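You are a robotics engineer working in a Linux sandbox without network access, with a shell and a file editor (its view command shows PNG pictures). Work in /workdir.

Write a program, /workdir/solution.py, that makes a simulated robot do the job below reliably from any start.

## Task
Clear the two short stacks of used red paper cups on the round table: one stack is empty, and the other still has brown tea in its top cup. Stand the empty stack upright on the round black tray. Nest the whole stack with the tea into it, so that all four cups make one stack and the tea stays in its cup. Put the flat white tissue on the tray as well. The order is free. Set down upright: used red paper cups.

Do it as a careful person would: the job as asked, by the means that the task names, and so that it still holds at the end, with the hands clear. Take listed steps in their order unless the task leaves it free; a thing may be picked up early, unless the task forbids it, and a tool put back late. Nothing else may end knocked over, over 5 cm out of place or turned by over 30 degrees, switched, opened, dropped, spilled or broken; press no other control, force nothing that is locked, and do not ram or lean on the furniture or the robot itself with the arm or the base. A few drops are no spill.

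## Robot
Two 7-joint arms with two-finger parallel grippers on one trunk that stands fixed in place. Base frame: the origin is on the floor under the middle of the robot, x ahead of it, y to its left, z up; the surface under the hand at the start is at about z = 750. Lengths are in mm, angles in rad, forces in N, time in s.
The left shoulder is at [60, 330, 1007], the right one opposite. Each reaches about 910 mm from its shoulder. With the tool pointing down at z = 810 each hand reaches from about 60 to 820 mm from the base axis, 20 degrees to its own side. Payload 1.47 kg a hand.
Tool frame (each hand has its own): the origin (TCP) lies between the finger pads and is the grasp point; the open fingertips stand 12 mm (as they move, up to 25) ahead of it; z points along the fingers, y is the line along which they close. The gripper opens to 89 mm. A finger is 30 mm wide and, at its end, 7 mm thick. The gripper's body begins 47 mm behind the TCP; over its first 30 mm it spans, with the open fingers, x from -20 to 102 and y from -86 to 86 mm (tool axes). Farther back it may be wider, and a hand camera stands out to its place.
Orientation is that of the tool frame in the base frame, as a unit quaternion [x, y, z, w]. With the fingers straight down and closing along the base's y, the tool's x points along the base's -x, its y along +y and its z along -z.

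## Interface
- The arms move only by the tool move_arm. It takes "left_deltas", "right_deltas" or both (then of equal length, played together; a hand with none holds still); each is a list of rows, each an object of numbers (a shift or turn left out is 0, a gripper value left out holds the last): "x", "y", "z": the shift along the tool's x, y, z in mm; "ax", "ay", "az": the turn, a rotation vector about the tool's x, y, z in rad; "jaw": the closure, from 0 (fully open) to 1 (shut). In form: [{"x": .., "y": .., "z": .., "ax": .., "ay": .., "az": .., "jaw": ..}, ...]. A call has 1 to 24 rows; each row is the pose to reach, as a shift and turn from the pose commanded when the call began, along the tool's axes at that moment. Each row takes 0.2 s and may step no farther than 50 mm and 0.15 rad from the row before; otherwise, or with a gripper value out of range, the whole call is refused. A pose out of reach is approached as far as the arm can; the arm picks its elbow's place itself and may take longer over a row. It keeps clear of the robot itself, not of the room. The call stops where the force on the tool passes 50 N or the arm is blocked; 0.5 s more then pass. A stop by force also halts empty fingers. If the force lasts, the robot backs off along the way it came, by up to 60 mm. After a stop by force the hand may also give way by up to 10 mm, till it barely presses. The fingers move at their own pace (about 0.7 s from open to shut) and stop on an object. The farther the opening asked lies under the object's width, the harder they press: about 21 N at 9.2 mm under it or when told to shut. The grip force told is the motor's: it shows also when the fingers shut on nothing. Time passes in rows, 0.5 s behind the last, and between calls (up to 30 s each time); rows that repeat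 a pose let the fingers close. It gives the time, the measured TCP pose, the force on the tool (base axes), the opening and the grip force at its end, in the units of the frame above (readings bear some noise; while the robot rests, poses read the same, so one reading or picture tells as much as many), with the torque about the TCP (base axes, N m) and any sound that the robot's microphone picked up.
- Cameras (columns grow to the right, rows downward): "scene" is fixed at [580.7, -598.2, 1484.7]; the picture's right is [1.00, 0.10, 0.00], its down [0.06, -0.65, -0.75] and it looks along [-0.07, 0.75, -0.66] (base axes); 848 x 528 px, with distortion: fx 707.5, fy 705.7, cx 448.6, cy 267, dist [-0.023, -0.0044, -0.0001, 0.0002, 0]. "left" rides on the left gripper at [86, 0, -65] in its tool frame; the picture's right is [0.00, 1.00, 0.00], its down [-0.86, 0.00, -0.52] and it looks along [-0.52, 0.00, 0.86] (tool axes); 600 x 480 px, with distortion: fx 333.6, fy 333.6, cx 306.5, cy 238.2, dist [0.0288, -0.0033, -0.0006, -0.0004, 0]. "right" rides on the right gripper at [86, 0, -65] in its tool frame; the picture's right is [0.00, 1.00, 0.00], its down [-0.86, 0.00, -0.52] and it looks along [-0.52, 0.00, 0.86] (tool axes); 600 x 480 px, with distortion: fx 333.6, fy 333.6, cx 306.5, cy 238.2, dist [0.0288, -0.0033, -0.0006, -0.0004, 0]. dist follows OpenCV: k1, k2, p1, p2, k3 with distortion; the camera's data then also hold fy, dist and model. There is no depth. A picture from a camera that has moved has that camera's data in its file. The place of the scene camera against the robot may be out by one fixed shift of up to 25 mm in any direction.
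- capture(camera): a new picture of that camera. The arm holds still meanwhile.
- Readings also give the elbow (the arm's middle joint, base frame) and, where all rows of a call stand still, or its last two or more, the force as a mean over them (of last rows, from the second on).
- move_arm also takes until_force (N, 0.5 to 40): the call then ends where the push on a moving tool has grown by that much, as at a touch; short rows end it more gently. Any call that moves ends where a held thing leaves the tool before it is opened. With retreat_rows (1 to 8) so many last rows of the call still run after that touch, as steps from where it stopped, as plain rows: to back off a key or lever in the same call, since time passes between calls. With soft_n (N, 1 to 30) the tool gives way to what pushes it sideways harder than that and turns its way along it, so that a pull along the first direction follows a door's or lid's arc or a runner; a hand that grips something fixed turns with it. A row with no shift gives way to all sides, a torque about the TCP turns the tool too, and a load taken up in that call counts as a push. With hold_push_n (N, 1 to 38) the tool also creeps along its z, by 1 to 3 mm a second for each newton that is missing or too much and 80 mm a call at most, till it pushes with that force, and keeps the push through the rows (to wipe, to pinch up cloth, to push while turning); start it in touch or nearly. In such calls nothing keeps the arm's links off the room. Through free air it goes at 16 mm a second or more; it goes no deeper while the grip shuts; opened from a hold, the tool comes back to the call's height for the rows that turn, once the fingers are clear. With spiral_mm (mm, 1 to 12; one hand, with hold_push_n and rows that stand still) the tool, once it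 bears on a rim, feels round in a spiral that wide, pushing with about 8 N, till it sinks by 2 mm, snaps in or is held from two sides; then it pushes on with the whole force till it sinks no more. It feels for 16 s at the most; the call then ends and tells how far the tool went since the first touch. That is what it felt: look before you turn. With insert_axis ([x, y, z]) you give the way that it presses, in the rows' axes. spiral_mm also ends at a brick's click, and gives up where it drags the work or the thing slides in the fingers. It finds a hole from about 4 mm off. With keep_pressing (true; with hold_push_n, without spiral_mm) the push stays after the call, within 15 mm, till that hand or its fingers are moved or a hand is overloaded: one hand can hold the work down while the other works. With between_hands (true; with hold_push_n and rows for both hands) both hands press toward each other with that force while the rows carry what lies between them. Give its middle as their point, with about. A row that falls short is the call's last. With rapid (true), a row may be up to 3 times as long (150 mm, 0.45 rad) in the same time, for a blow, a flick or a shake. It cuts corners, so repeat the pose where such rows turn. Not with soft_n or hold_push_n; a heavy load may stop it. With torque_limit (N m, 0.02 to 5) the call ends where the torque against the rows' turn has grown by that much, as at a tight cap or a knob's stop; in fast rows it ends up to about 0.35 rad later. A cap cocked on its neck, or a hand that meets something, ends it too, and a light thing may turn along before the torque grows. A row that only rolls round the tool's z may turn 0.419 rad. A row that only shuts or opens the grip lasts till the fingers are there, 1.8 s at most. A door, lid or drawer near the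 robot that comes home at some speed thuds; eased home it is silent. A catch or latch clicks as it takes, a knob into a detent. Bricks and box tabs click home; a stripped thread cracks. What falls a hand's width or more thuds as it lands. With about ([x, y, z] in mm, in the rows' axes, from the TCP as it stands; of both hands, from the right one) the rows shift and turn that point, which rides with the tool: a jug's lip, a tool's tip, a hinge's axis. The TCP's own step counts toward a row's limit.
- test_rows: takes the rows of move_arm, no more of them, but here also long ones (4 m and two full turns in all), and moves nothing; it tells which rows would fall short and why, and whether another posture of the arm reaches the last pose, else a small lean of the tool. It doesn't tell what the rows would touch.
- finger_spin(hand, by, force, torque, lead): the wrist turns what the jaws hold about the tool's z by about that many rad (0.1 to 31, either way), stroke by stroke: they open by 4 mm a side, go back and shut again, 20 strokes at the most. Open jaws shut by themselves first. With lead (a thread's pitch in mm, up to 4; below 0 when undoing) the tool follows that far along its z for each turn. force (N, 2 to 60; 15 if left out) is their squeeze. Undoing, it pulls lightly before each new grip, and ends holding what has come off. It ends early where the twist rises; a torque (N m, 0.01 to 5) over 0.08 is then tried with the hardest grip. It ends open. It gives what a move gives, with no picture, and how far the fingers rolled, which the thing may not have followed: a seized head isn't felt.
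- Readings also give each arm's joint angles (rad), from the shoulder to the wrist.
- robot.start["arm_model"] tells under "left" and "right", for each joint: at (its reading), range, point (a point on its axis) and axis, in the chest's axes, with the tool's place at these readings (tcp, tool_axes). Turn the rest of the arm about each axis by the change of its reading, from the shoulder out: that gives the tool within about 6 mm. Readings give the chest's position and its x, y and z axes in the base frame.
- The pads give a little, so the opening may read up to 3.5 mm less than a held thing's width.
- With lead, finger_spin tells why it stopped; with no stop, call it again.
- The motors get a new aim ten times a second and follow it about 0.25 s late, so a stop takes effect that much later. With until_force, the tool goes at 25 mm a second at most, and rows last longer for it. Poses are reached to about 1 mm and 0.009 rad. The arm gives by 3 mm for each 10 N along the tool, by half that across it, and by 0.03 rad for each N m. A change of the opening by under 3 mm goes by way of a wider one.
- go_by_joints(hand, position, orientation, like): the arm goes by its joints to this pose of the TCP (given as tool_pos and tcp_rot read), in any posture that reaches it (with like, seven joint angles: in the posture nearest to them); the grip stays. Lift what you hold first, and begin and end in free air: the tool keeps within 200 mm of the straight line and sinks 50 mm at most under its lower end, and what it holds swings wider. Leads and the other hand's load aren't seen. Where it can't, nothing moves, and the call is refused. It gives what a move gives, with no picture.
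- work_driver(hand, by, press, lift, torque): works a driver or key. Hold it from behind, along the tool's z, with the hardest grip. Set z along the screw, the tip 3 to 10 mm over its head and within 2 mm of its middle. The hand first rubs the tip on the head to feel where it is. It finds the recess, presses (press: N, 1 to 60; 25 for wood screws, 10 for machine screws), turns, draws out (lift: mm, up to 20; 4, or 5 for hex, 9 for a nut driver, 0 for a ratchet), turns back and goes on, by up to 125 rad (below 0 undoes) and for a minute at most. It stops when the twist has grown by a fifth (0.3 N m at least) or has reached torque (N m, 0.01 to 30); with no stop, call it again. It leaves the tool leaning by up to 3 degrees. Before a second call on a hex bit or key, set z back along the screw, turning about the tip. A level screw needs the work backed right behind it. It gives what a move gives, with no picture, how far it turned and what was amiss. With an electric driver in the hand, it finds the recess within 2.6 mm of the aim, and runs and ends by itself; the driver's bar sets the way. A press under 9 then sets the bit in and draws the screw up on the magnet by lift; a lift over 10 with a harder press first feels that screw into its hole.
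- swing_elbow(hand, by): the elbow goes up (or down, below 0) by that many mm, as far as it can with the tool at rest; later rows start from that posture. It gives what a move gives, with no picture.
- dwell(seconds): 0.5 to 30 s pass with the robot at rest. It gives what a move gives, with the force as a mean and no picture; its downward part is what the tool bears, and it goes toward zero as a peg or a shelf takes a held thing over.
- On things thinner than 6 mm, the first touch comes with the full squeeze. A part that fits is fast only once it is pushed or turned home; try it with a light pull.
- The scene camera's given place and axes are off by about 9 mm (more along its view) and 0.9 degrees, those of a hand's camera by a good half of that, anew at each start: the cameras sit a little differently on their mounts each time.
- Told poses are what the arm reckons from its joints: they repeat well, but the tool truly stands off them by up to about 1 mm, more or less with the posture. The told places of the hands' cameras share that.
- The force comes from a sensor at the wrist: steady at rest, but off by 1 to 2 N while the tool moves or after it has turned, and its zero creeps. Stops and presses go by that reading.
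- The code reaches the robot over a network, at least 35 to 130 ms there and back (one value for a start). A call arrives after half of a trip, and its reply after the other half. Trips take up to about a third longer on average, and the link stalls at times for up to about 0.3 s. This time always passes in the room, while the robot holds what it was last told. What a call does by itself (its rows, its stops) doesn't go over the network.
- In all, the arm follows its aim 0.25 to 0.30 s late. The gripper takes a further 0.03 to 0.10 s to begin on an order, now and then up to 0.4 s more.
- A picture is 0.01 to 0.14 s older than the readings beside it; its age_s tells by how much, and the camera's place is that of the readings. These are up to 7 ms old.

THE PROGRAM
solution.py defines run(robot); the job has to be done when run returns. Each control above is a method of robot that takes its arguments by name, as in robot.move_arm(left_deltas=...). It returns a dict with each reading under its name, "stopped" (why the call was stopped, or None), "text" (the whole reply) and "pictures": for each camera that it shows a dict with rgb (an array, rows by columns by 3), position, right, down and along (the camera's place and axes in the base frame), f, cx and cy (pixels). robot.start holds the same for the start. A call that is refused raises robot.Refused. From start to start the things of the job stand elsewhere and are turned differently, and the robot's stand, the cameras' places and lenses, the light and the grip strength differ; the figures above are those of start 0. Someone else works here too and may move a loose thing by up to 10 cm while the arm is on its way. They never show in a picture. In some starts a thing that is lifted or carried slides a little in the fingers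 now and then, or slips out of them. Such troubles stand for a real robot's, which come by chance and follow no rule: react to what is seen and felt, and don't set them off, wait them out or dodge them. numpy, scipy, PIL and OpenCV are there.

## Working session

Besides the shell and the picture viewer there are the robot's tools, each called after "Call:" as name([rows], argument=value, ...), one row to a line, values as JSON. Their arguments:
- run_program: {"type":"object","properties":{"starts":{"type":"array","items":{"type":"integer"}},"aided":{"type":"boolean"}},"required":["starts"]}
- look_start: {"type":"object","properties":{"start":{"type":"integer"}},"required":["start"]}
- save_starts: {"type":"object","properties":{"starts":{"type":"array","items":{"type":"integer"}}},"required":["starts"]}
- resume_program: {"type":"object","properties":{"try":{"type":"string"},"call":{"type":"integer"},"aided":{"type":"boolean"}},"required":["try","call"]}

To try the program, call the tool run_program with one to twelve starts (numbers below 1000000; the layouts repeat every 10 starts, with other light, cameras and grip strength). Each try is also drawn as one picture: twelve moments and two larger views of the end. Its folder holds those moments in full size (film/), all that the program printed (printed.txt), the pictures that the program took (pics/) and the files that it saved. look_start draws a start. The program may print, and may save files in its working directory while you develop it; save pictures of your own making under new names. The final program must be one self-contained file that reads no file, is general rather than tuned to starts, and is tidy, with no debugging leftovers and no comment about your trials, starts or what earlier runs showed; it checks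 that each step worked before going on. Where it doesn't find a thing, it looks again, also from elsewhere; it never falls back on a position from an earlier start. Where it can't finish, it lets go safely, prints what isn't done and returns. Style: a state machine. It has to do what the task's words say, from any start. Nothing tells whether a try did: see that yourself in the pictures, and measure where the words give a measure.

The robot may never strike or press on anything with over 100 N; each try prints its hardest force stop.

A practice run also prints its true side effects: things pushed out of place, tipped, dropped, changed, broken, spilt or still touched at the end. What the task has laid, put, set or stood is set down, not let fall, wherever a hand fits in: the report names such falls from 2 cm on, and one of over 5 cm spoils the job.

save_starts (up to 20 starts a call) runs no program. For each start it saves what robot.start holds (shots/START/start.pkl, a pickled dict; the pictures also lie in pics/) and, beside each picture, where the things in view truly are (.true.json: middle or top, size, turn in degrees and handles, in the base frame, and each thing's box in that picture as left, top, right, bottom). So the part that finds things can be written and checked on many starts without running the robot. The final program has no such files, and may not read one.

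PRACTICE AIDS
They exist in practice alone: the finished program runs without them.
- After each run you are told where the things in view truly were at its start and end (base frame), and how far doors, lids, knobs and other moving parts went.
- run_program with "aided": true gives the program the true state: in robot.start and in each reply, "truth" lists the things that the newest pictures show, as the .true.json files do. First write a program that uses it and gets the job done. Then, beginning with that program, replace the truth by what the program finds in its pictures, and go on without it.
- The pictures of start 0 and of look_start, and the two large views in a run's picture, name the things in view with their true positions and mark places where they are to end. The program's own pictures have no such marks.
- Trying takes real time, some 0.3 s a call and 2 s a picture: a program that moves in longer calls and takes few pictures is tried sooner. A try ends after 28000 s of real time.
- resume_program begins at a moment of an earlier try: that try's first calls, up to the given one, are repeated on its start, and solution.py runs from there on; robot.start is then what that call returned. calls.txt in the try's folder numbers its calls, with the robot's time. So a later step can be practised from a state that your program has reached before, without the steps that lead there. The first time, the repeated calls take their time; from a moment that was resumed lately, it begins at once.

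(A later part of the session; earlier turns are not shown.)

```bash
cd /workdir && ls . src dev runs | head -100 && cat dev/build.sh && wc -l src/*.py && cat src/a_head.py src/b_see.py
```

```text
.:
__pycache__
dev
pics
runs
shots
solution.py
src
start0

dev:
build.sh
e1.py
e2.py
e3.py
e4.py
e5.py
e6.py
e7.py
f.sh
kin.py
lib0.py
load.py
sheet.py
slips.py
sum.py
t1.py
t2.py
t3.py
t4.py
t5.py
t6.py
vs.py
wrap.py
x1.py

runs:
002_start0
003_start0
004_start0
005_start1
005_start2
005_start3
005_start4
006_start0
006_start1
006_start2
006_start3
006_start5
006_start6
006_start7
006_start9
007_start10
007_start11
007_start12
007_start13
007_start14
007_start15
007_start16
007_start2
007_start6
007_start7
007_start8
007_start9
008_start12
009_start0
009_start8
010_start0
010_start1
010_start2
010_start5
010_start7
010_start8
011_start20
011_start21
011_start22
011_start23
011_start24
011_start25
011_start26
011_start27
011_start28
011_start29
011_start33
011_start39
012_start40
012_start41
012_start43
012_start44
012_start48

src:
a_head.py
b_see.py
c_move.py
d_job.py
#!/bin/bash
cd /workdir
cat src/a_head.py src/b_see.py src/c_move.py src/d_job.py > solution.py
[ "$1" = dev ] && cat dev/wrap.py >> solution.py
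[ -n "$2" ] && cat dev/$2 >> solution.py
python -m py_compile solution.py && wc -l solution.py
   58 src/a_head.py
  294 src/b_see.py
  152 src/c_move.py
  417 src/d_job.py
  921 total
"""Clear two stacks of paper cups and a tissue onto a round tray.

A state machine surveys the table with the hand cameras, does the next open
step (tissue, empty stack, stack with the tea) and surveys again, so each step
is checked by sight and a failed one is taken up from what is then seen.

Lengths are in mm, angles in rad, forces in N. A hand's pose is its TCP, a
heading and a tilt: the fingers lean from straight down toward the heading and
close level, across it. The hand's camera then rides ahead and looks down.
"""
from dataclasses import dataclass
from enum import Enum, auto

import cv2
import numpy as np
from scipy import ndimage
from scipy.optimize import least_squares
from scipy.spatial.transform import Rotation

deg = np.radians

# The things.
TABLE_Z, TABLE_NEAR_EDGE = 750.0, 200.0
TRAY_RADIUS, TRAY_HEIGHT, TRAY_FLOOR = 175.0, 24.0, 4.0
TRAY_EDGE_Z = TABLE_Z + TRAY_HEIGHT - 2
TRAY_STANDING_ROOM = 120.0      # a cup this near the middle stands wholly on the flat floor
CUP_RADIUS, CUP_HEIGHT, NEST_PITCH, RIM_ROLL = 41.5, 108.0, 7.0, 1.7
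TEA_BROWN = 1.24                # red over green in the depth of a cup that holds tea
TISSUE_SIDE, TISSUE_HANG = 190.0, 135.0

# The robot.
SHOULDER_X, SHOULDER_Y = 60.0, 330.0
OPEN = 89.0
FINGER_ROW, BODY_ROW = 0.58, 0.9    # how far down a picture the fingers and the gripper's body begin
SAFE_Z = 960.0                  # an empty hand passes over everything at this height
UPRIGHT_REACH = 690.0           # farther from the shoulder the fingers have to lean
# Poses of the left hand (x, y, z, heading, tilt); the right hand's are mirrored.
PARK = (330, 400, 1100, deg(-10), deg(25))
LOOKOUTS = ((400, 160, 1120, deg(-20), deg(25)), (620, 80, 1090, deg(-25), deg(35)),
            (420, 380, 1120, deg(0), deg(25)), (380, -20, 1120, deg(-40), deg(25)),
            (700, 280, 1090, deg(-5), deg(35)))
# What hangs low enough to meet a stack, as discs (ahead, aside, radius) from the TCP.
FINGERS = ((0, 58, 22), (0, -58, 22))
GRIPPER = ((-20, 45, 50), (-20, -45, 50), (65, 0, 55))

# Handling cups.
CUP_TILT, CUP_REACH = deg(25), 760.0
GRIP_DEPTH, GRIP_WIDTH, EASED_WIDTH = 13.0, 74.0, 81.0
HOVER, LIFT = 35.0, 42.0        # the TCP over a rim for the last look; the lift for carrying
FINGERTIP_DROP = 21.0           # the TCP over a rim that the holding fingers' tips rest on
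MOST_SLIDE = 8.0

# Handling the tissue.
PINCH_WIDTHS, PINCH_PUSH, THICKEST_PINCH = (45.0, 55.0, 38.0), 3.5, 12.0
SHED_WIDTHS = (40.0, 12.0, 25.0)
LAY_TILT, LAY_REACH, LAY_HEIGHT = deg(35), 825.0, 41.0

MOST_TISSUE_TRIES, MOST_REGRIPS, MOST_BLIND_SURVEYS, MOST_SETBACKS = 7, 3, 2, 20


# ------------------------------------------------------------------ seeing

def unit(angle):
    """Level unit vector(s) at an angle from the base's x."""
    return np.stack([np.cos(angle), np.sin(angle)], axis=-1)


def gap(a, b):
    return float(np.linalg.norm(np.subtract(a[:2], b[:2])))


class View:
    """A hand camera's picture, with the error of its mount taken out."""

    def __init__(self, picture, mount):
        self.rgb = np.asarray(picture["rgb"], np.float32)
        self.pale = self.rgb.min(axis=2)
        self.lens = np.array([[picture["f"], 0, picture["cx"]],
                              [0, picture.get("fy", picture["f"]), picture["cy"]],
                              [0, 0, 1]], float)
        self.dist = np.asarray(picture.get("dist", np.zeros(5)), float)
        self.told_eye = np.asarray(picture["position"], float)
        self.told_axes = np.column_stack([picture[k] for k in ("right", "down", "along")])
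        self.eye, self.axes = self.placed(mount)
        self.clear = np.ones(self.pale.shape, np.float32)

    def placed(self, mount):
        """The camera's place and axes for a shift and turn of its mount."""
        return (self.told_eye + self.told_axes @ mount[:3],
                self.told_axes @ Rotation.from_rotvec(mount[3:]).as_matrix())

    def rays(self, xy, z):
        """Directions to points at height z, in the camera's axes."""
        points = np.concatenate([xy, np.full(xy.shape[:-1] + (1,), z)], axis=-1)
        return (points - self.eye) @ self.axes

    def pixels(self, xy, z):
        rays = self.rays(xy, z)
        depth = np.maximum(rays[..., 2], 1e-3)
        x, y = np.clip(rays[..., 0] / depth, -2, 2), np.clip(rays[..., 1] / depth, -2, 2)
        k1, k2, p1, p2, k3 = self.dist
        r2 = x * x + y * y
        bend = 1 + r2 * (k1 + r2 * (k2 + r2 * k3))
        u = x * bend + 2 * p1 * x * y + p2 * (r2 + 2 * x * x)
        v = y * bend + p1 * (r2 + 2 * y * y) + 2 * p2 * x * y
        return np.stack([self.lens[0, 0] * u + self.lens[0, 2],
                         self.lens[1, 1] * v + self.lens[1, 2]], axis=-1).astype(np.float32)

    def sample(self, image, xy, z):
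        """The image's values at a 2-D array of points, and which of them show."""
        where = self.pixels(xy, z)
        return (cv2.remap(image, where, None, cv2.INTER_LINEAR),
                cv2.remap(self.clear, where, None, cv2.INTER_LINEAR) > 0.999)

    def hide(self, xy, top, foot, radius):
        """Leave an upright cylinder out of all later searches."""
        ring = xy + radius * unit(np.linspace(0, 2 * np.pi, 48))
        outline = np.concatenate([self.pixels(ring, top),
                                  self.pixels(xy + 0.7 * (ring - xy), foot)])
        cv2.fillConvexPoly(self.clear, cv2.convexHull(outline).astype(np.int32), 0)


def grid(centre, half, cell):
    """A square array of level points around a centre."""
    steps = np.arange(-int(half / cell), int(half / cell) + 1) * cell
    return np.stack(np.meshgrid(steps, steps, indexing="ij"), axis=-1) + centre[:2]


def ring_peaks(view, image, z, radius, near, within, cell, sign, least_seen):
    """Likely middles of a disc that is brighter (sign 1) or darker (-1) than
    its surroundings, as (score, xy), best first."""
    inner, outer = radius - 1.5 * cell - 1, radius + 1.5 * cell + 1.5
    border = int(outer / cell) + 1
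    size = 2 * int(within / cell) + 1
    points = grid(near, (size // 2 + border + 0.5) * cell, cell)
    values, seen = view.sample(image, points, z)
    values = sign * np.log(cv2.GaussianBlur(values, (0, 0), 0.6) + 8)
    votes, counts = np.zeros((2, size, size), np.float32)
    spokes = unit(np.linspace(0, 2 * np.pi, 64, endpoint=False))
    for spoke in spokes:
        a, b = (tuple(slice(k, k + size) for k in border + np.round(spoke * r / cell).astype(int))
                for r in (inner, outer))
        both = seen[a] & seen[b]
        votes += both * np.clip((values[a] - values[b]) / 0.35, -0.5, 1)
        counts += both
    score = votes / np.maximum(counts, least_seen * len(spokes))
    score = cv2.GaussianBlur(score, (0, 0), 1.0)
    peaks = np.argwhere((score == ndimage.maximum_filter(score, int(radius / cell))) & (score > 0.4))
    found = [(float(score[i, j]), points[i + border, j + border]) for i, j in peaks]
    return sorted(found, key=lambda peak: -peak[0])[:8]


def circle_through(points):
    """Least-squares circle: middle and radius."""
    mean = points.mean(axis=0)
    p = points - mean
    a, b, c = np.linalg.lstsq(np.column_stack([2 * p, np.ones(len(p))]),
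                              (p * p).sum(axis=1), rcond=None)[0]
    return mean + (a, b), float(np.sqrt(c + a * a + b * b))


def trace_ring(view, image, z, middle, radius, band, sign, tolerance):
    """Fit a circle to the edge near a guess. Gives middle, radius, the edge
    points that agree and their share of the whole ring, or None."""
    spokes = unit(np.linspace(0, 2 * np.pi, 120, endpoint=False))
    pick = np.random.default_rng(0)
    for width in (band, 0.6 * band):
        radii = radius + np.linspace(-width, width, 61)
        values, seen = view.sample(image, middle + spokes[:, None] * radii[:, None], z)
        fall = -sign * ndimage.gaussian_filter1d(values, 3, axis=1, order=1, mode="nearest")
        at = fall.argmax(axis=1)
        rows = np.arange(len(spokes))
        step = sign * (values[rows, np.maximum(at - 12, 0)] - values[rows, np.minimum(at + 12, 60)])
        good = seen.all(axis=1) & (at > 1) & (at < 59) & (step > 0.1 * values[rows, at] + 2)
        edge = (middle + spokes * radii[at, None])[good]
        if len(edge) < 20:
            return None
        best = np.zeros(len(edge), bool)
        for _ in range(40):
            c, r = circle_through(edge[pick.choice(len(edge), 4, replace=False)])
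            agree = np.abs(np.linalg.norm(edge - c, axis=1) - r) < tolerance
            if abs(r - radius) < width and agree.sum() > best.sum():
                best = agree
        if best.sum() < 20:
            return None
        edge = edge[best]
        middle, radius = circle_through(edge)
    return middle, radius, edge, len(edge) / len(spokes)


@dataclass
class Rim:
    """The top rim of a stack as one view shows it."""
    xy: np.ndarray      # its middle, if it lies at the height that was expected
    free: np.ndarray    # its middle and top as its known size gives them
    brown: float        # how brown its depth shows
    score: float
    rays: np.ndarray
    view: View


def inspect_opening(view, xy, z):
    """Whether a disc looks like the inside of a cup, and how brown its darkest
    part is (red over green, with the white lip as 1)."""
    points = grid(xy, CUP_RADIUS, 1.0)
    radius = np.linalg.norm(points - xy, axis=-1)
    colours, seen = view.sample(view.rgb, points, z)
    lip = colours[seen & (radius > CUP_RADIUS - 7) & (radius < CUP_RADIUS - 1)]
    inside = colours[seen & (radius < CUP_RADIUS - 7)]
    if len(lip) < 50 or len(inside) < 50:
        return False, 0.0
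    white = np.percentile(lip, 70, axis=0) + 1
    red, green, _ = (inside / white).T
    is_cup = white.min() > 0.65 * white.max() and np.percentile(green, 5) < 0.8
    dark = green <= np.percentile(green, 15)
    return is_cup, float((red[dark].mean() + 0.01) / (green[dark].mean() + 0.01))


def find_rims(view, top, near, within, least_seen=0.6):
    """The cup rims with their top at about that height, best first."""
    z = top - RIM_ROLL
    height = view.eye[2] - z
    cell = float(np.clip(height / 220, 1.0, 2.0))
    rims = []
    for score, xy in ring_peaks(view, view.pale, z, CUP_RADIUS, near, within, cell, 1, least_seen):
        ring = trace_ring(view, view.pale, z, xy, CUP_RADIUS, 3 + 2 * cell, 1, 0.2 + height / 400)
        if ring is None or ring[3] < 0.6 * least_seen:
            continue
        xy, radius, edge, share = ring
        is_cup, brown = inspect_opening(view, xy, z)
        if is_cup and abs(radius - CUP_RADIUS) < 4.5 and score * share > 0.6 * least_seen:
            free = view.eye + (np.append(xy, z) - view.eye) * CUP_RADIUS / radius + (0, 0, RIM_ROLL)
            rims.append(Rim(xy, free, brown, score * share, view.rays(edge, z), view))
    return sorted(rims, key=lambda rim: -rim.score)


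def measure_rim(view, tops, near, within, least_seen=0.6):
    """The one rim near a place whose top is at about one of these heights."""
    found = [rim for top in tops for rim in find_rims(view, top, near, within, least_seen)]
    if not found:
        return None
    rough = max(found, key=lambda rim: rim.score)
    return (find_rims(view, rough.free[2], rough.free[:2], 6, least_seen) or [rough])[0]


def find_held_rim(view, tcp, heading, width):
    """Middle and top of the rim that the fingers squeeze to an oval, or None."""
    arc = unit(np.linspace(-1.9, 1.9, 60))
    across = np.array([unit(heading), unit(heading + np.pi / 2)])
    middles = grid(tcp, 9, 1.0).reshape(-1, 1, 2)
    best, best_score = None, 0.4
    for top in tcp[2] + np.arange(-10.0, 22.0):
        inner, outer = (
            view.sample(view.pale, middles + arc * (CUP_RADIUS + grow, width / 2 - 1 + grow) @ across,
                        top - RIM_ROLL)[0] for grow in (-1.0, 1.5))
        scores = np.clip((inner - outer) / (inner + 8) / 0.7, -0.5, 1).mean(axis=1)
        if scores.max() > best_score:
            best, best_score = np.append(middles[scores.argmax(), 0], top), scores.max()
    return best


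def find_tray(view, near, within, least_seen=0.45):
    """The middle of the round black tray, or None."""
    z = TRAY_EDGE_Z
    blue = np.ascontiguousarray(view.rgb[..., 2])
    for _, xy in ring_peaks(view, blue, z, TRAY_RADIUS, near, within, 4.0, -1, least_seen):
        ring = trace_ring(view, blue, z, xy, TRAY_RADIUS, 14, -1, 2.0)
        if ring is None or ring[3] < 0.55 * least_seen or abs(ring[1] - TRAY_RADIUS) > 12:
            continue
        xy, _, edge, _ = ring
        points = grid(xy, TRAY_RADIUS + 60, 4.0)
        radius = np.linalg.norm(points - xy, axis=-1)
        values, seen = view.sample(blue, points, z)
        floor = values[seen & (radius < TRAY_RADIUS - 20)]
        table = values[seen & (radius > TRAY_RADIUS + 20)]
        if len(floor) > 200 and len(table) > 200 and np.percentile(floor, 40) < 0.75 * np.median(table):
            return xy
    return None


def tray_in_place(view, tray):
    """Whether the short arc of the tray's edge that a low view shows is where it was."""
    blue = np.ascontiguousarray(view.rgb[..., 2])
    peaks = ring_peaks(view, blue, TRAY_EDGE_Z, TRAY_RADIUS, tray, 120, 4.0, -1, 0.15)
    return any(gap(xy, tray) < 25 and score > 0.85 * peaks[0][0] for score, xy in peaks)


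@dataclass
class Tissue:
    points: np.ndarray  # all of it that shows
    depth: np.ndarray   # how far each point lies inside its outline
    whole: bool         # whether none of it runs out of the picture

    @property
    def middle(self):
        return self.points.mean(axis=0)


def find_tissue(view, near, within, least_share=0.15):
    """The white, sharply bounded patch that covers at least that share of a
    spread tissue, or None."""
    cell = 2.0
    points = grid(near, within + TISSUE_HANG, cell)
    values, seen = view.sample(view.pale, points, TABLE_Z + TRAY_FLOOR)
    seen &= points[..., 0] > TABLE_NEAR_EDGE
    seen &= view.pixels(points, TABLE_Z)[..., 1] < BODY_ROW * len(view.pale)
    dull, white = np.percentile(view.pale, [35, 99.8])
    values = cv2.GaussianBlur(values, (0, 0), 0.6)
    sharpness = 1 - ndimage.minimum_filter(values, 5) / (ndimage.maximum_filter(values, 5) + 1)
    inland = ndimage.binary_erosion(seen, iterations=3)
    disc = cv2.getStructuringElement(cv2.MORPH_ELLIPSE, (7, 7))
    best, best_score = None, 0.0
    for level in np.linspace(dull, white, 9)[2:-1]:
        bright = cv2.morphologyEx(((values > level) & seen).astype(np.uint8), cv2.MORPH_OPEN, disc)
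        count, labels, stats, _ = cv2.connectedComponentsWithStats(bright)
        for label in range(1, count):
            share = stats[label, cv2.CC_STAT_AREA] * cell ** 2 / TISSUE_SIDE ** 2
            if not least_share < share < 1.35:
                continue
            patch = ndimage.binary_fill_holes(labels == label)
            border = ndimage.binary_dilation(patch) & ~patch
            if (inland[border].mean() < 0.4 or gap(points[patch].mean(axis=0), near) > within
                    or np.median(values[patch]) < max(1.6 * dull, 0.66 * white)):
                continue
            edge = np.percentile(sharpness[border & inland], [15, 30, 50]).mean()
            if edge > 0.3 and edge * share ** 0.5 > best_score:
                best, best_score = (patch, inland[border].mean() > 0.95), edge * share ** 0.5
    if best is None:
        return None
    patch, whole = best
    return Tissue(points[patch], ndimage.distance_transform_edt(patch)[patch] * cell, whole)


def fit_mount(rims, top):
    """The error of a camera's mount from several views of one rim at a known
    height, and the worst disagreement that is left between them."""
    def circles(mount):
        found = []
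        for rim in rims:
            eye, axes = rim.view.placed(mount)
            rays = rim.rays @ axes.T
            xy, radius = circle_through(eye[:2] + rays[:, :2] * (top - RIM_ROLL - eye[2]) / rays[:, 2:])
            found.append((*xy, radius))
        found = np.array(found)
        return found[:, :2] - found[:, :2].mean(axis=0), found[:, 2] - CUP_RADIUS

    def misfit(mount):
        offsets, sizes = circles(mount)
        return np.concatenate([offsets.ravel() / 0.5, sizes / 0.35, mount[:3] / 6.0, mount[3:] / 0.007])

    mount = least_squares(misfit, np.zeros(6), x_scale=[1, 1, 1, 0.002, 0.002, 0.002]).x
    return mount, float(np.abs(circles(mount)[0]).max())
```

```bash
cd /workdir && cat src/c_move.py
```

```text
# ------------------------------------------------------------------ moving

class Setback(Exception):
    """A step did not work."""


def tool_axes(heading, tilt):
    ahead = unit(heading)
    x = np.append(np.cos(tilt) * ahead, np.sin(tilt))
    z = np.append(np.sin(tilt) * ahead, -np.cos(tilt))
    return np.column_stack([x, np.cross(z, x), z])


def jaw_for(width):
    return float(np.clip(1 - width / OPEN, 0, 1))


class Hand:
    """One arm with its gripper and camera."""

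    def __init__(self, robot, name):
        self.robot, self.name = robot, name
        self.side = 1 if name == "left" else -1
        self.shoulder = np.array([SHOULDER_X, self.side * SHOULDER_Y])
        self.mount, self.calibrated = np.zeros(6), False
        self.read(robot.start)

    def read(self, reply):
        self.pos = np.array(reply[f"{self.name}_tool_pos"], float)
        self.axes = Rotation.from_quat(reply[f"{self.name}_tcp_rot"]).as_matrix()
        self.width = reply[f"{self.name}_grip_width"]
        self.squeeze = reply[f"{self.name}_gripper_force"]
        self.tilt = np.arctan2(self.axes[2, 0], -self.axes[2, 2])
        self.heading = np.arctan2(self.axes[0, 1], -self.axes[1, 1])
        if self.side * self.heading > deg(120):     # each wrist winds inward only
            self.heading -= self.side * 2 * np.pi

    def bearing(self, xy):
        """The heading from the shoulder to a place."""
        return float(np.arctan2(xy[1] - self.shoulder[1], xy[0] - self.shoulder[0]))

    def within(self, xy, reach):
        """The nearest place to xy that is no farther than that from the shoulder."""
        return self.shoulder + min(gap(xy, self.shoulder), reach) * unit(self.bearing(xy))

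    def look(self):
        return View(self.robot.capture(camera=self.name)["pictures"][self.name], self.mount)

    def play(self, rows, **options):
        """Run rows. True if they ended at a touch that was asked for."""
        reply = self.robot.move_arm(**{f"{self.name}_deltas": rows}, **options)
        self.read(reply)
        stopped = reply["stopped"]
        if stopped and not ("until_force" in options and "changed" in stopped):
            raise Setback(stopped)
        return bool(stopped)

    def move(self, xy=None, z=None, heading=None, tilt=None, step=30.0, width=None, touch=None):
        """Go straight to a pose, by so many mm a row; what is left out stays.
        True if a push of `touch` N ended the move."""
        start = np.array([*self.pos, self.heading, self.tilt])
        goal = np.array([*(start[:2] if xy is None else xy[:2])] + [
            old if new is None else new for old, new in zip(start[2:], (z, heading, tilt))])
        way = goal - start
        count = int(np.ceil(max(1, np.linalg.norm(way[:3]) / step, np.linalg.norm(way[3:]) / 0.12)))
        poses = np.linspace(start, goal, count + 1)[1:]
        options = {} if touch is None else {"until_force": touch}
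        for part in np.array_split(poses, int(np.ceil(count / 24))):
            rows = []
            for pose in part:
                shift = (pose[:3] - self.pos) @ self.axes
                turn = Rotation.from_matrix(self.axes.T @ tool_axes(*pose[3:])).as_rotvec()
                rows.append(dict(zip(("x", "y", "z", "ax", "ay", "az"), map(float, (*shift, *turn)))))
                if width is not None:
                    rows[-1]["jaw"] = jaw_for(width)
            if self.play(rows, **options):
                return True
            if np.linalg.norm(self.pos - part[-1, :3]) > 10:
                raise Setback(f"the {self.name} hand fell short of its aim")
        return False

    def grip(self, width):
        self.play([{"jaw": jaw_for(width)}] * 2)

    def pinch(self, push):
        """Shut the fingers while they bear on a surface."""
        widths = np.append(np.linspace(self.width, 0, 6)[1:], (0, 0))
        self.play([{"jaw": jaw_for(width)} for width in widths], hold_push_n=push)

    def lower(self, touch_z, slack):
        """Sink gently to a touch that is due at that height of the TCP."""
        xy = self.pos[:2]
        for z, step, push in ((touch_z + slack + 4, 8.0, 3.0), (touch_z - slack, 2.5, 2.0)):
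            if self.pos[2] > z and self.move(xy, z, step=step, touch=push):
                if self.pos[2] < touch_z + slack:
                    return
                if self.move(xy, z, step=2.5, touch=push):
                    if self.pos[2] < touch_z + slack:
                        return
                    raise Setback("something is in the way below the hand")
        raise Setback("nothing was felt where the hand should have come down")

    def rise(self):
        if self.pos[2] < SAFE_Z - 5:
            self.move(z=SAFE_Z, step=18.0)

    def travel(self, xy, z, heading, tilt, width=OPEN):
        """Take the empty hand over everything to a pose no lower than SAFE_Z."""
        self.rise()
        self.move(xy, z, heading, tilt, step=40.0, width=width)

    def station(self, x, y, z, heading, tilt):
        self.travel((x, self.side * y), z, self.side * heading, tilt)

    def park(self):
        if gap(self.pos, (PARK[0], self.side * PARK[1])) > 20:
            self.station(*PARK)


def clear_heading(hand, xy, parts, stacks):
    """The heading nearest to the arm's own that keeps these parts off the stacks."""
    def room(heading):
        across = np.array([unit(heading), unit(heading + np.pi / 2)])
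        return min([gap(xy + np.dot(part[:2], across), stack.xy) - part[2] - CUP_RADIUS
                    for part in parts for stack in stacks] + [35.0])

    turns = sorted(deg(np.arange(-60, 61, 10)), key=abs)
    heading = max((hand.bearing(xy) + turn for turn in turns), key=room)
    if room(heading) < 4:
        raise Setback("a stack leaves the hand no room")
    return heading


def clear_route(hand, goal, stacks, clearance):
    """Level waypoints from the hand to a goal, around the stacks."""
    start = hand.pos[:2]

    def free(a, b):
        line = np.linspace(a, b, 40)
        return all(np.linalg.norm(line - stack.xy, axis=1).min() + 3
                   > min(clearance, gap(stack.xy, start), gap(stack.xy, goal)) for stack in stacks)

    if free(start, goal):
        return [goal]
    corners = grid((start + goal) / 2, 260, 20).reshape(-1, 2)
    for corner in sorted(corners, key=lambda c: gap(start, c) + gap(c, goal)):
        if (corner[0] > TABLE_NEAR_EDGE + 100 and gap(corner, hand.shoulder) < CUP_REACH
                and free(start, corner) and free(corner, goal)):
            return [corner, goal]
    raise Setback("the stacks leave no way to the tray")
```

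```bash
cd /workdir && cat src/d_job.py
```

```text
# ----------------------------------------------------------------- the job

class State(Enum):
    SURVEY = auto()
    PICK_TISSUE = auto()
    CARRY_TISSUE = auto()
    LAY_TISSUE = auto()
    CALIBRATE = auto()
    PICK_STACK = auto()
    STAND_STACK = auto()
    NEST_STACK = auto()
    CHECK_PILE = auto()
    RECOVER = auto()
    END = auto()


@dataclass(eq=False)
class Stack:
    xy: np.ndarray
    tea: bool
    slant: float        # how far from the side it was seen
    cups: int = 2

    @property
    def height(self):
        return CUP_HEIGHT + (self.cups - 1) * NEST_PITCH


class Job:
    """One method per state; each gives the next state or raises a Setback."""

    def __init__(self, robot):
        self.robot = robot
        self.hands = [Hand(robot, "left"), Hand(robot, "right")]
        self.hand = self.hands[0]
        self.tray, self.tissue, self.stacks = None, None, []
        self.load = None        # the stack to move next
        self.base = None        # the empty stack that stands on the tray
        self.held = None        # "tissue" or "stack"
        self.trail = []         # the poses that the held thing came by
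        self.nested = False     # whether the tea was last left in the other stack
        self.counted = False    # whether that pile was then seen to be four cups high
        self.tissue_tries = self.regrips = self.blind_surveys = self.setbacks = 0

    def run(self):
        state = State.SURVEY
        while state is not State.END and self.setbacks < 2 * MOST_SETBACKS:
            try:
                state = getattr(self, state.name.lower())()
            except (Setback, self.robot.Refused) as why:
                print(f"{state.name}: {why}")
                self.setbacks += 1
                state = State.RECOVER
        for hand in self.hands:
            if hand is not self.hand or not self.holding():
                try:
                    hand.park()
                except (Setback, self.robot.Refused) as why:
                    print(f"Parking: {why}")
        steps = {"the tissue is not seen on the tray": self.tissue_laid(),
                 "no stack is seen standing on the tray": any(self.on_tray(s.xy) for s in self.stacks),
                 "the four cups are not seen as one stack with the tea on top": self.counted}
        missing = [step for step, done in steps.items() if not done]
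        print("Not done: " + "; ".join(missing) + "." if missing else "Done.")

    # What is known.

    def on_tray(self, xy, room=TRAY_STANDING_ROOM):
        return self.tray is not None and gap(xy, self.tray) < room

    def floor(self, xy):
        return TABLE_Z + (TRAY_FLOOR if self.on_tray(xy, TRAY_RADIUS) else 0)

    def top(self, stack):
        return self.floor(stack.xy) + stack.height

    def tissue_laid(self):
        if self.tray is None or self.tissue is None:
            return False
        return np.percentile(np.linalg.norm(self.tissue.points - self.tray, axis=1), 97) < TRAY_RADIUS

    def without_stacks(self, view):
        for stack in self.stacks:
            view.hide(stack.xy, self.top(stack) + NEST_PITCH, TABLE_Z, CUP_RADIUS + 8)
        return view

    def note(self, view):
        """Add what a picture from high up shows to what is known."""
        for rim in find_rims(view, TABLE_Z + CUP_HEIGHT + 2 * NEST_PITCH, view.eye, 330):
            if rim.xy[0] > TABLE_NEAR_EDGE:
                seen = Stack(rim.xy, rim.brown > TEA_BROWN, gap(rim.xy, view.eye))
                same = [stack for stack in self.stacks if gap(stack.xy, seen.xy) < 60]
                self.stacks = [stack for stack in self.stacks if stack not in same]
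                self.stacks.append(min(same + [seen], key=lambda stack: stack.slant))
        tray = find_tray(self.without_stacks(view), view.eye, 330)
        if tray is not None:
            self.tray = tray
            tissue = find_tissue(view, tray, TRAY_RADIUS - 25, 0.08)
            self.tissue = tissue or self.tissue
        if not self.tissue_laid():
            tissue = find_tissue(view, view.eye, 330)
            if tissue and tissue.whole and (not self.tissue or len(tissue.points) > len(self.tissue.points)):
                self.tissue = tissue

    def confirm_neighbours(self, view):
        """Every other stack that lies in plain view is still in its place."""
        rows, columns = view.pale.shape
        for stack in self.stacks:
            top = self.top(stack)
            ring = view.pixels(stack.xy + CUP_RADIUS * unit(np.linspace(0, 2 * np.pi, 40)), top)
            if (stack is not self.load and np.all((ring > 0) & (ring < (columns, FINGER_ROW * rows)))
                    and measure_rim(view, top + NEST_PITCH * np.arange(-1, 2), stack.xy, 24, 0.45) is None):
                raise Setback("a stack is no longer where it was seen")

    # Choices.

    def use(self, hand):
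        for other in self.hands:
            if other is not hand:
                other.park()
        self.hand = hand
        return hand

    def hand_for(self, source, goal, goal_reach):
        """The hand that reaches both places; of two that do, one with a
        calibrated camera, else the one with fewer stacks on its side."""
        def cost(hand):
            beyond = (max(0, gap(hand.shoulder, source) - UPRIGHT_REACH)
                      + max(0, gap(hand.shoulder, goal) - goal_reach))
            in_way = sum(hand.side * (stack.xy[1] - source[1]) > 20 for stack in self.stacks)
            return beyond, not hand.calibrated, in_way
        return min(self.hands, key=cost)

    def cup_hand(self):
        if self.base is not None:
            return self.hand_for(self.load.xy, self.base.xy, CUP_REACH)
        return self.hand_for(self.load.xy, self.tray, CUP_REACH + 80)

    def pinch_spot(self, tissue):
        """A point deep inside the tissue, off the tray's wall and the stacks."""
        def away(xy):
            return np.linalg.norm(tissue.points - xy, axis=1)

        off_wall = np.abs(away(self.tray) - (TRAY_RADIUS - 12))
        merit = np.minimum(tissue.depth, 25) - 0.1 * away(tissue.middle) - 3 * np.maximum(0, 42 - off_wall)
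        for stack in self.stacks:
            merit -= np.maximum(0, 150 - away(stack.xy))
        return tissue.points[merit.argmax()]

    def tissue_spot(self):
        """Where the tissue goes: on the tray, away from where the cups go."""
        cups = next((stack.xy for stack in self.stacks if self.on_tray(stack.xy)), None)
        away, offset = (self.tray - self.cup_hand().shoulder, 30) if cups is None else (self.tray - cups, 70)
        return self.tray + offset * away / max(np.linalg.norm(away), 1)

    def standing_spot(self):
        """Where the stack goes: on the tray's floor, off the tissue, near the arm."""
        def merit(xy):
            room = np.linalg.norm(self.tissue.points - xy, axis=1).min() if self.tissue else 50
            edge, reach = max(0, gap(xy, self.tray) - 80), gap(xy, self.hand.shoulder)
            return min(room, 50) - 0.2 * edge - 0.1 * reach - 5 * max(0, reach - CUP_REACH)

        spots = grid(self.tray, TRAY_STANDING_ROOM, 5).reshape(-1, 2)
        return max((xy for xy in spots if self.on_tray(xy, TRAY_STANDING_ROOM - 15)), key=merit)

    # Handling.

    def carry(self, xy=None, z=None, heading=None, tilt=None, step=20.0):
        """Move with a held thing, and keep the way back."""
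        hand = self.hand
        self.trail.append((hand.pos[:2], hand.pos[2], hand.heading, hand.tilt))
        hand.move(xy, z, heading, tilt, step)

    def carry_around(self, goal, heading, tilt, stacks, clearance):
        hand, z = self.hand, self.hand.pos[2]
        for xy in clear_route(hand, goal, stacks, clearance):
            share = gap(hand.pos, xy) / max(gap(hand.pos, xy) + gap(xy, goal), 1e-6)
            self.carry(xy, z, hand.heading + share * (heading - hand.heading),
                       hand.tilt + share * (tilt - hand.tilt))

    def holding(self):
        if self.held == "tissue":
            return self.hand.width > 0.3
        return self.held == "stack" and self.hand.squeeze > 1.0 and self.hand.width > GRIP_WIDTH - 6

    def check_hold(self):
        """A picture with the held stack left out, and its top rim from the TCP."""
        hand = self.hand
        view = hand.look()
        rim = find_held_rim(view, hand.pos, hand.heading, hand.width) if self.holding() else None
        if rim is None:
            raise Setback("the stack is not in the fingers")
        view.hide(rim[:2], rim[2], rim[2] - CUP_HEIGHT, CUP_RADIUS + 4)
        return view, rim - hand.pos

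    def let_go(self, shed_width=SHED_WIDTHS[0]):
        """Open by degrees, so that the thing settles, and draw the fingers out."""
        hand = self.hand
        if self.held == "stack":
            hand.grip(EASED_WIDTH)
            hand.grip(OPEN)
        elif self.held == "tissue":
            hand.grip(shed_width)
            back = hand.pos - 45 * hand.axes[:, 2]
            hand.move(back, back[2], step=10.0)
        self.held, self.trail = None, []
        hand.rise()

    # The states.

    def survey(self):
        """Look from one place after another till all is found; choose the next step."""
        former_tray = self.tray
        self.tray, self.tissue, self.stacks = None, None, []
        for hand in sorted(self.hands, key=lambda hand: hand is not self.hand):
            self.use(hand)
            for count, lookout in enumerate(LOOKOUTS):
                if count == 1 and former_tray is not None:
                    bearing = hand.bearing(former_tray)
                    hand.travel(hand.within(former_tray - 60 * unit(bearing), 740), 1080, bearing, deg(35))
                else:
                    hand.station(*lookout)
                self.note(hand.look())
                if count > 0 and self.cups_found() and self.tissue is not None:
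                    return self.next_step()
        self.blind_surveys += 1
        if self.cups_found():
            return self.next_step()
        raise Setback("the tray and the stacks are not all to be seen")

    def cups_found(self):
        teas = [stack for stack in self.stacks if stack.tea]
        return (self.tray is not None and len(teas) == 1
                and (len(self.stacks) > 1 or self.nested or self.on_tray(teas[0].xy)))

    def next_step(self):
        tea = next(stack for stack in self.stacks if stack.tea)
        empties = [stack for stack in self.stacks if stack is not tea]
        self.nested = not empties
        tea.cups = 4 if self.nested else 2
        self.base = next((stack for stack in empties if self.on_tray(stack.xy)), None)
        self.load = next((stack for stack in empties if stack is not self.base), tea)
        if self.tissue and not self.tissue_laid() and self.tissue_tries < MOST_TISSUE_TRIES:
            return State.PICK_TISSUE
        if self.nested and self.on_tray(tea.xy):
            return State.CHECK_PILE
        return State.PICK_STACK if self.use(self.cup_hand()).calibrated else State.CALIBRATE

    def pick_tissue(self):
        """Pinch the tissue up, after two closer looks."""
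        width = PINCH_WIDTHS[self.tissue_tries % len(PINCH_WIDTHS)]
        self.tissue_tries += 1
        spot = self.pinch_spot(self.tissue)
        hand = self.use(self.hand_for(spot, self.tray, LAY_REACH + 50))
        heading = clear_heading(hand, spot, GRIPPER, self.stacks)
        tilt = np.interp(gap(spot, hand.shoulder), (UPRIGHT_REACH, LAY_REACH), (0, LAY_TILT))
        hand.travel(spot - 30 * unit(heading), SAFE_Z + 20, heading, max(tilt, deg(20)), width)
        for z in (TABLE_Z + 105, TABLE_Z + 65):
            tissue = find_tissue(self.without_stacks(hand.look()), self.tissue.middle, 45, 0.08)
            if tissue is None:
                raise Setback("the tissue is no longer where it was seen")
            if tissue.whole and gap(self.pinch_spot(tissue), spot) < 25:
                spot = self.pinch_spot(tissue)
            hand.move(spot, z, heading, tilt, touch=None if z > TABLE_Z + 100 else 5.0)
        hand.lower(self.floor(spot) + 26, 14)
        self.held = "tissue"
        hand.pinch(PINCH_PUSH)
        if hand.width > THICKEST_PINCH:
            raise Setback("the fingers closed on something thicker than a tissue")
        hand.move(z=self.floor(spot) + LAY_HEIGHT, step=10.0)
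        self.carry(z=TABLE_Z + TRAY_HEIGHT + TISSUE_HANG + 11, step=15.0)
        if not self.holding():
            raise Setback("the tissue is not in the fingers")
        return State.CARRY_TISSUE

    def carry_tissue(self):
        hand = self.hand
        for _ in range(3):
            spot = self.tissue_spot()
            heading = clear_heading(hand, spot, GRIPPER, self.stacks)
            aim = hand.within(spot - 12 * unit(heading), LAY_REACH)
            self.carry_around(aim, heading, LAY_TILT, self.stacks, TISSUE_HANG + 25)
            if not self.holding():
                raise Setback("the tissue is not in the fingers")
            former, tray = self.tray, find_tray(self.without_stacks(hand.look()), self.tray, 130, 0.3)
            if tray is None:
                break
            self.tray = tray
            if gap(former, tray) < 15:
                return State.LAY_TISSUE
        raise Setback("the tray is no longer where it was seen")

    def lay_tissue(self):
        """Lower the tissue, let go, and see from farther back that it stayed behind."""
        hand = self.hand
        aim = hand.pos[:2]
        for width in SHED_WIDTHS:
            hand.move(aim, TABLE_Z + TRAY_FLOOR + LAY_HEIGHT, step=12.0)
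            self.held = "tissue"
            self.let_go(width)
            hand.move(aim - 130 * unit(hand.heading), SAFE_Z)
            if find_tissue(self.without_stacks(hand.look()), aim + 30 * unit(hand.heading), 100, 0.08):
                return State.SURVEY
            hand.move(aim, SAFE_Z)
        raise Setback("the tissue is not where it was laid")

    def calibrate(self):
        """Learn how the hand's camera sits from several views of the next stack's rim."""
        hand, stack = self.hand, self.load
        top, rims = self.top(stack), []
        hand.rise()
        for height, turn in ((220, 30), (120, -55), (60, -55), (60, 15)):
            hand.move(stack.xy, top + height, hand.bearing(stack.xy) + hand.side * deg(turn), CUP_TILT)
            rim = measure_rim(hand.look(), top + np.arange(-24, 25, 6), stack.xy, 36)
            if rim is None:
                raise Setback("a stack is no longer where it was seen")
            rims.append(rim)
        mount, worst = fit_mount(rims, top)
        if worst > 1.5 or np.linalg.norm(mount[:3]) > 28:
            raise Setback("the views of the stack disagree")
        hand.mount, hand.calibrated = mount, True
        return State.PICK_STACK

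    def pick_stack(self):
        """Centre over the stack by sight, grip its rims from outside and lift it."""
        hand, stack = self.hand, self.load
        heading = clear_heading(hand, stack.xy, FINGERS, [s for s in self.stacks if s is not stack])
        hand.travel(stack.xy, SAFE_Z + 30, heading, CUP_TILT)
        for count in range(4):
            view = hand.look()
            self.confirm_neighbours(view)
            rim = measure_rim(view, self.top(stack) + NEST_PITCH * np.arange(-1, 2), stack.xy, 24)
            if rim is None or (rim.brown > TEA_BROWN) != stack.tea:
                raise Setback("a stack is no longer where it was seen")
            stack.xy, top = rim.free[:2], rim.free[2]
            if count > 0 and gap(hand.pos, stack.xy) < 2.5:
                break
            hand.move(stack.xy, top + HOVER, heading, CUP_TILT, step=20.0)
        stack.cups += round((top - self.top(stack)) / NEST_PITCH)
        grip_z = self.top(stack) - GRIP_DEPTH
        if hand.move(stack.xy, grip_z, heading, CUP_TILT, step=8.0, touch=3.0):
            raise Setback("a finger met the stack on its way down")
        self.held = "stack"
        hand.grip(GRIP_WIDTH)
        if not self.holding():
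            raise Setback("the fingers did not close on the stack")
        hand.move(stack.xy, grip_z + LIFT, step=11.0)
        slide = GRIP_DEPTH - self.check_hold()[1][2]
        if slide > MOST_SLIDE and self.regrips < MOST_REGRIPS:
            self.regrips += 1
            raise Setback(f"the stack slid by {slide:.0f} mm in the fingers")
        return State.STAND_STACK if self.base is None else State.NEST_STACK

    def stand_stack(self):
        hand, spot = self.hand, self.standing_spot()
        others = [stack for stack in self.stacks if stack is not self.load]
        self.carry_around(spot, hand.bearing(spot), CUP_TILT, others, 2 * CUP_RADIUS + 15)
        view, held = self.check_hold()
        if not tray_in_place(view, self.tray):
            raise Setback("the tray is no longer where it was seen")
        hand.lower(TABLE_Z + TRAY_FLOOR + self.load.height - held[2], 9)
        self.let_go()
        return State.SURVEY

    def nest_stack(self):
        """Sight the standing stack past the held one, then lower into it till the
        fingertips meet its rim."""
        hand, base = self.hand, self.base
        heading = hand.bearing(base.xy)
        z = self.top(base) + self.load.height + 14
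        self.carry(z=z, step=15.0)
        self.carry(base.xy - 90 * unit(heading), z, heading, CUP_TILT)
        view, held = self.check_hold()
        rim = measure_rim(view, self.top(base) + NEST_PITCH * np.arange(-1, 2), base.xy, 20, 0.45)
        if rim is None or rim.brown > TEA_BROWN:
            raise Setback("the empty stack is no longer where it was seen")
        aim, top = rim.free[:2] - held[:2], rim.free[2]
        z = top + self.load.height - held[2] + 22
        self.carry(aim, z, heading, CUP_TILT, step=15.0)
        self.carry(aim, z, heading, CUP_TILT)
        hand.lower(top + FINGERTIP_DROP, 9)
        self.let_go()
        self.nested = self.load.tea
        return State.SURVEY

    def check_pile(self):
        """Count the cups of the one stack by its height."""
        pile = self.load
        hand = self.use(min(self.hands, key=lambda hand: (not hand.calibrated, hand is not self.hand)))
        hand.travel(hand.within(pile.xy, CUP_REACH), SAFE_Z + 20, hand.bearing(pile.xy), CUP_TILT)
        rim = measure_rim(hand.look(), self.top(pile) + NEST_PITCH * np.arange(-2, 3), pile.xy, 24)
        self.counted = (rim is not None and rim.brown > TEA_BROWN
                        and abs(rim.free[2] - self.top(pile)) < 0.6 * NEST_PITCH)
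        if not self.counted:
            self.blind_surveys += 1
            raise Setback("the stack on the tray is not four nested cups with the tea on top")
        return State.END

    def recover(self):
        """Take a held thing back the way it came, set it down and start over."""
        hand = self.hand
        if self.held == "tissue" or self.holding():
            while self.trail:
                hand.move(*self.trail.pop(), step=15.0)
        if self.held == "stack" and self.holding():
            for _ in range(2):
                hand.move(z=TABLE_Z + CUP_HEIGHT - GRIP_DEPTH - 5, step=2.5, touch=2.0)
        self.let_go()
        if self.setbacks >= MOST_SETBACKS or self.blind_surveys > MOST_BLIND_SURVEYS:
            return State.END
        return State.SURVEY


def run(robot):
    Job(robot).run()
```

```bash
cd /workdir && dev/build.sh && tail -5 solution.py && cat dev/wrap.py dev/x1.py dev/sum.py
```

```text
921 solution.py
        return State.SURVEY


def run(robot):
    Job(robot).run()


# ---- development wrapper
import pickle as _pk, time as _time
_LOG=open('log.txt','w')
np.set_printoptions(precision=1,suppress=True,linewidth=200)
_T=[None];_N=[0];_ST=['']
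def _say(*a): print(*a,file=_LOG);_LOG.flush()
def _brief(t):
    if not t: return ''
    if isinstance(t,dict): t=t['things']
    s=''
    for o in t:
        k={'used paper cup':'low','used tissue':'tis','paper cup of cold tea':'tea','lipstick-stained paper cup':'emp','round tray':'tray'}.get(o['name'])
        if k and 'centre' in o: s+=' %s%s%s'%(k,[int(v) for v in o['centre']],('/%d'%o['tilt'] if o.get('tilt') else ''))
    return s.replace(', ',',')
_read=Hand.read
def _r(s,rep):
    _read(s,rep);_T[0]=rep.get('truth')
    _say('  ',s.name[0],rep['time'],s.pos,np.degrees([s.heading,s.tilt]),'w',s.width,s.squeeze,'Fz',rep[s.name+'_ft_force'][2],(rep.get('stopped') or '')[:90].replace('the force on the tool changed by as much as was asked','touch'),'SOUND '+rep['text'][rep['text'].find('sound'):][:60] if 'sound' in rep.get('text','') else '',_brief(_T[0]))
Hand.read=_r
def _look(s):
    rep=s.robot.capture(camera=s.name);p=dict(rep['pictures'][s.name]);v=View(p,s.mount);rgb=p.pop('rgb');_N[0]+=1
    _pk.dump(dict(pic=p,png=cv2.imencode('.png',rgb)[1],truth=rep.get('truth'),cam=s.name,pose=(s.pos,s.axes),width=s.width,mount=s.mount,heading=s.heading),open('v%02d_%s.pkl'%(_N[0],_ST[0]),'wb'))
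    _say('   look',_N[0]);return v
Hand.look=_look
def _wrap(n):
    f=getattr(Job,n)
    def g(s):
        _ST[0]=n;_say(n.upper())
        try: r=f(s)
        except Exception as e: _say('!!',repr(e));raise
        if n=='survey' and s.tissue: _say('  => tray',s.tray,'tissue',s.tissue.middle,len(s.tissue.points)*4,'r98',np.percentile(np.linalg.norm(s.tissue.points-s.tray,axis=1),98).round(),[(k.xy,k.tea) for k in s.stacks])
        return r
    setattr(Job,n,g)
for _n in State:
    if hasattr(Job,_n.name.lower()): _wrap(_n.name.lower())
def _spy(n,show):
    f=globals()[n]
    def g(*a,**k):
        r=f(*a,**k);_say('     ',n,None if r is None else show(r,a));return r
    globals()[n]=g
_spy('measure_rim',lambda r,a:'%s s%.2f b%.2f'%(r.free,r.score,r.brown))
_spy('find_held_rim',lambda r,a:r-a[1])
_spy('find_tray',lambda r,a:r)
_spy('find_tissue',lambda r,a:(r.middle,len(r.points)*4,bool(r.whole)))
_spy('fit_mount',lambda r,a:(r[0][:3],np.degrees(r[0][3:]),round(r[1],2)))
# ---- drills: falsify what the program believes, as if the thing had been moved after it was seen
_run=run
def run(robot):
    key=int(round(abs(robot.start['pictures']['scene']['position'][0])*10))
    rng=np.random.default_rng(key)
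    def shift(): return rng.uniform(35,100)*unit(rng.uniform(0,6.28))
    done=set()
    def before(name,tag,act,when=lambda s:True):
        f=getattr(Job,name)
        def g(s):
            if tag not in done and when(s):
                done.add(tag);d=shift();_say('DRILL');_say('  drill',tag,d);act(s,d)
            return f(s)
        setattr(Job,name,g)
    def tis(s,d): s.tissue.points=s.tissue.points+d
    def tray(s,d): s.tray=s.tray+d
    def tray2(s,d): s.tray=s.tray+d;s.tissue.points=s.tissue.points+d
    def load(s,d): s.load.xy=s.load.xy+d
    def base(s,d): s.base.xy=s.base.xy+d
    before('pick_tissue','tissue',tis)
    before('carry_tissue','tray1',tray)
    before('calibrate','cal',load)
    before('stand_stack','tray2',tray2)
    before('pick_stack','tea',load,lambda s:s.load.tea)
    before('nest_stack','base',base)
    _run(robot)
import sys,re,glob,os
for d in sys.argv[1:]:
    L=open(d+'/log.txt').read().splitlines();o=[]
    for l in L:
        if re.match(r'^[A-Z_]+$',l): o.append({'SURVEY':'S','PICK_TISSUE':'pt','LAY_TISSUE':'lt','CARRY_TISSUE':'ct','CALIBRATE':'cal','PICK_STACK':'P','STAND_STACK':'ST','NEST_STACK':'NE','CHECK_PILE':'CH','RECOVER':'R'}.get(l,l))
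        elif l.startswith('!!'): o.append('['+re.sub(r'Setback\(.|stopped in | \(.*hand\)|; the comm.*|.\)$','',l[3:])+']')
        elif 'look' in l: o[-1]+='.'
        elif 'find_held_rim' in l: o[-1]+=re.sub(r'[. ]+',' ',l.split('rim')[1]).replace('[ ','[').replace(' ]',']').strip()
    print(os.path.basename(d),' '.join(o))
```

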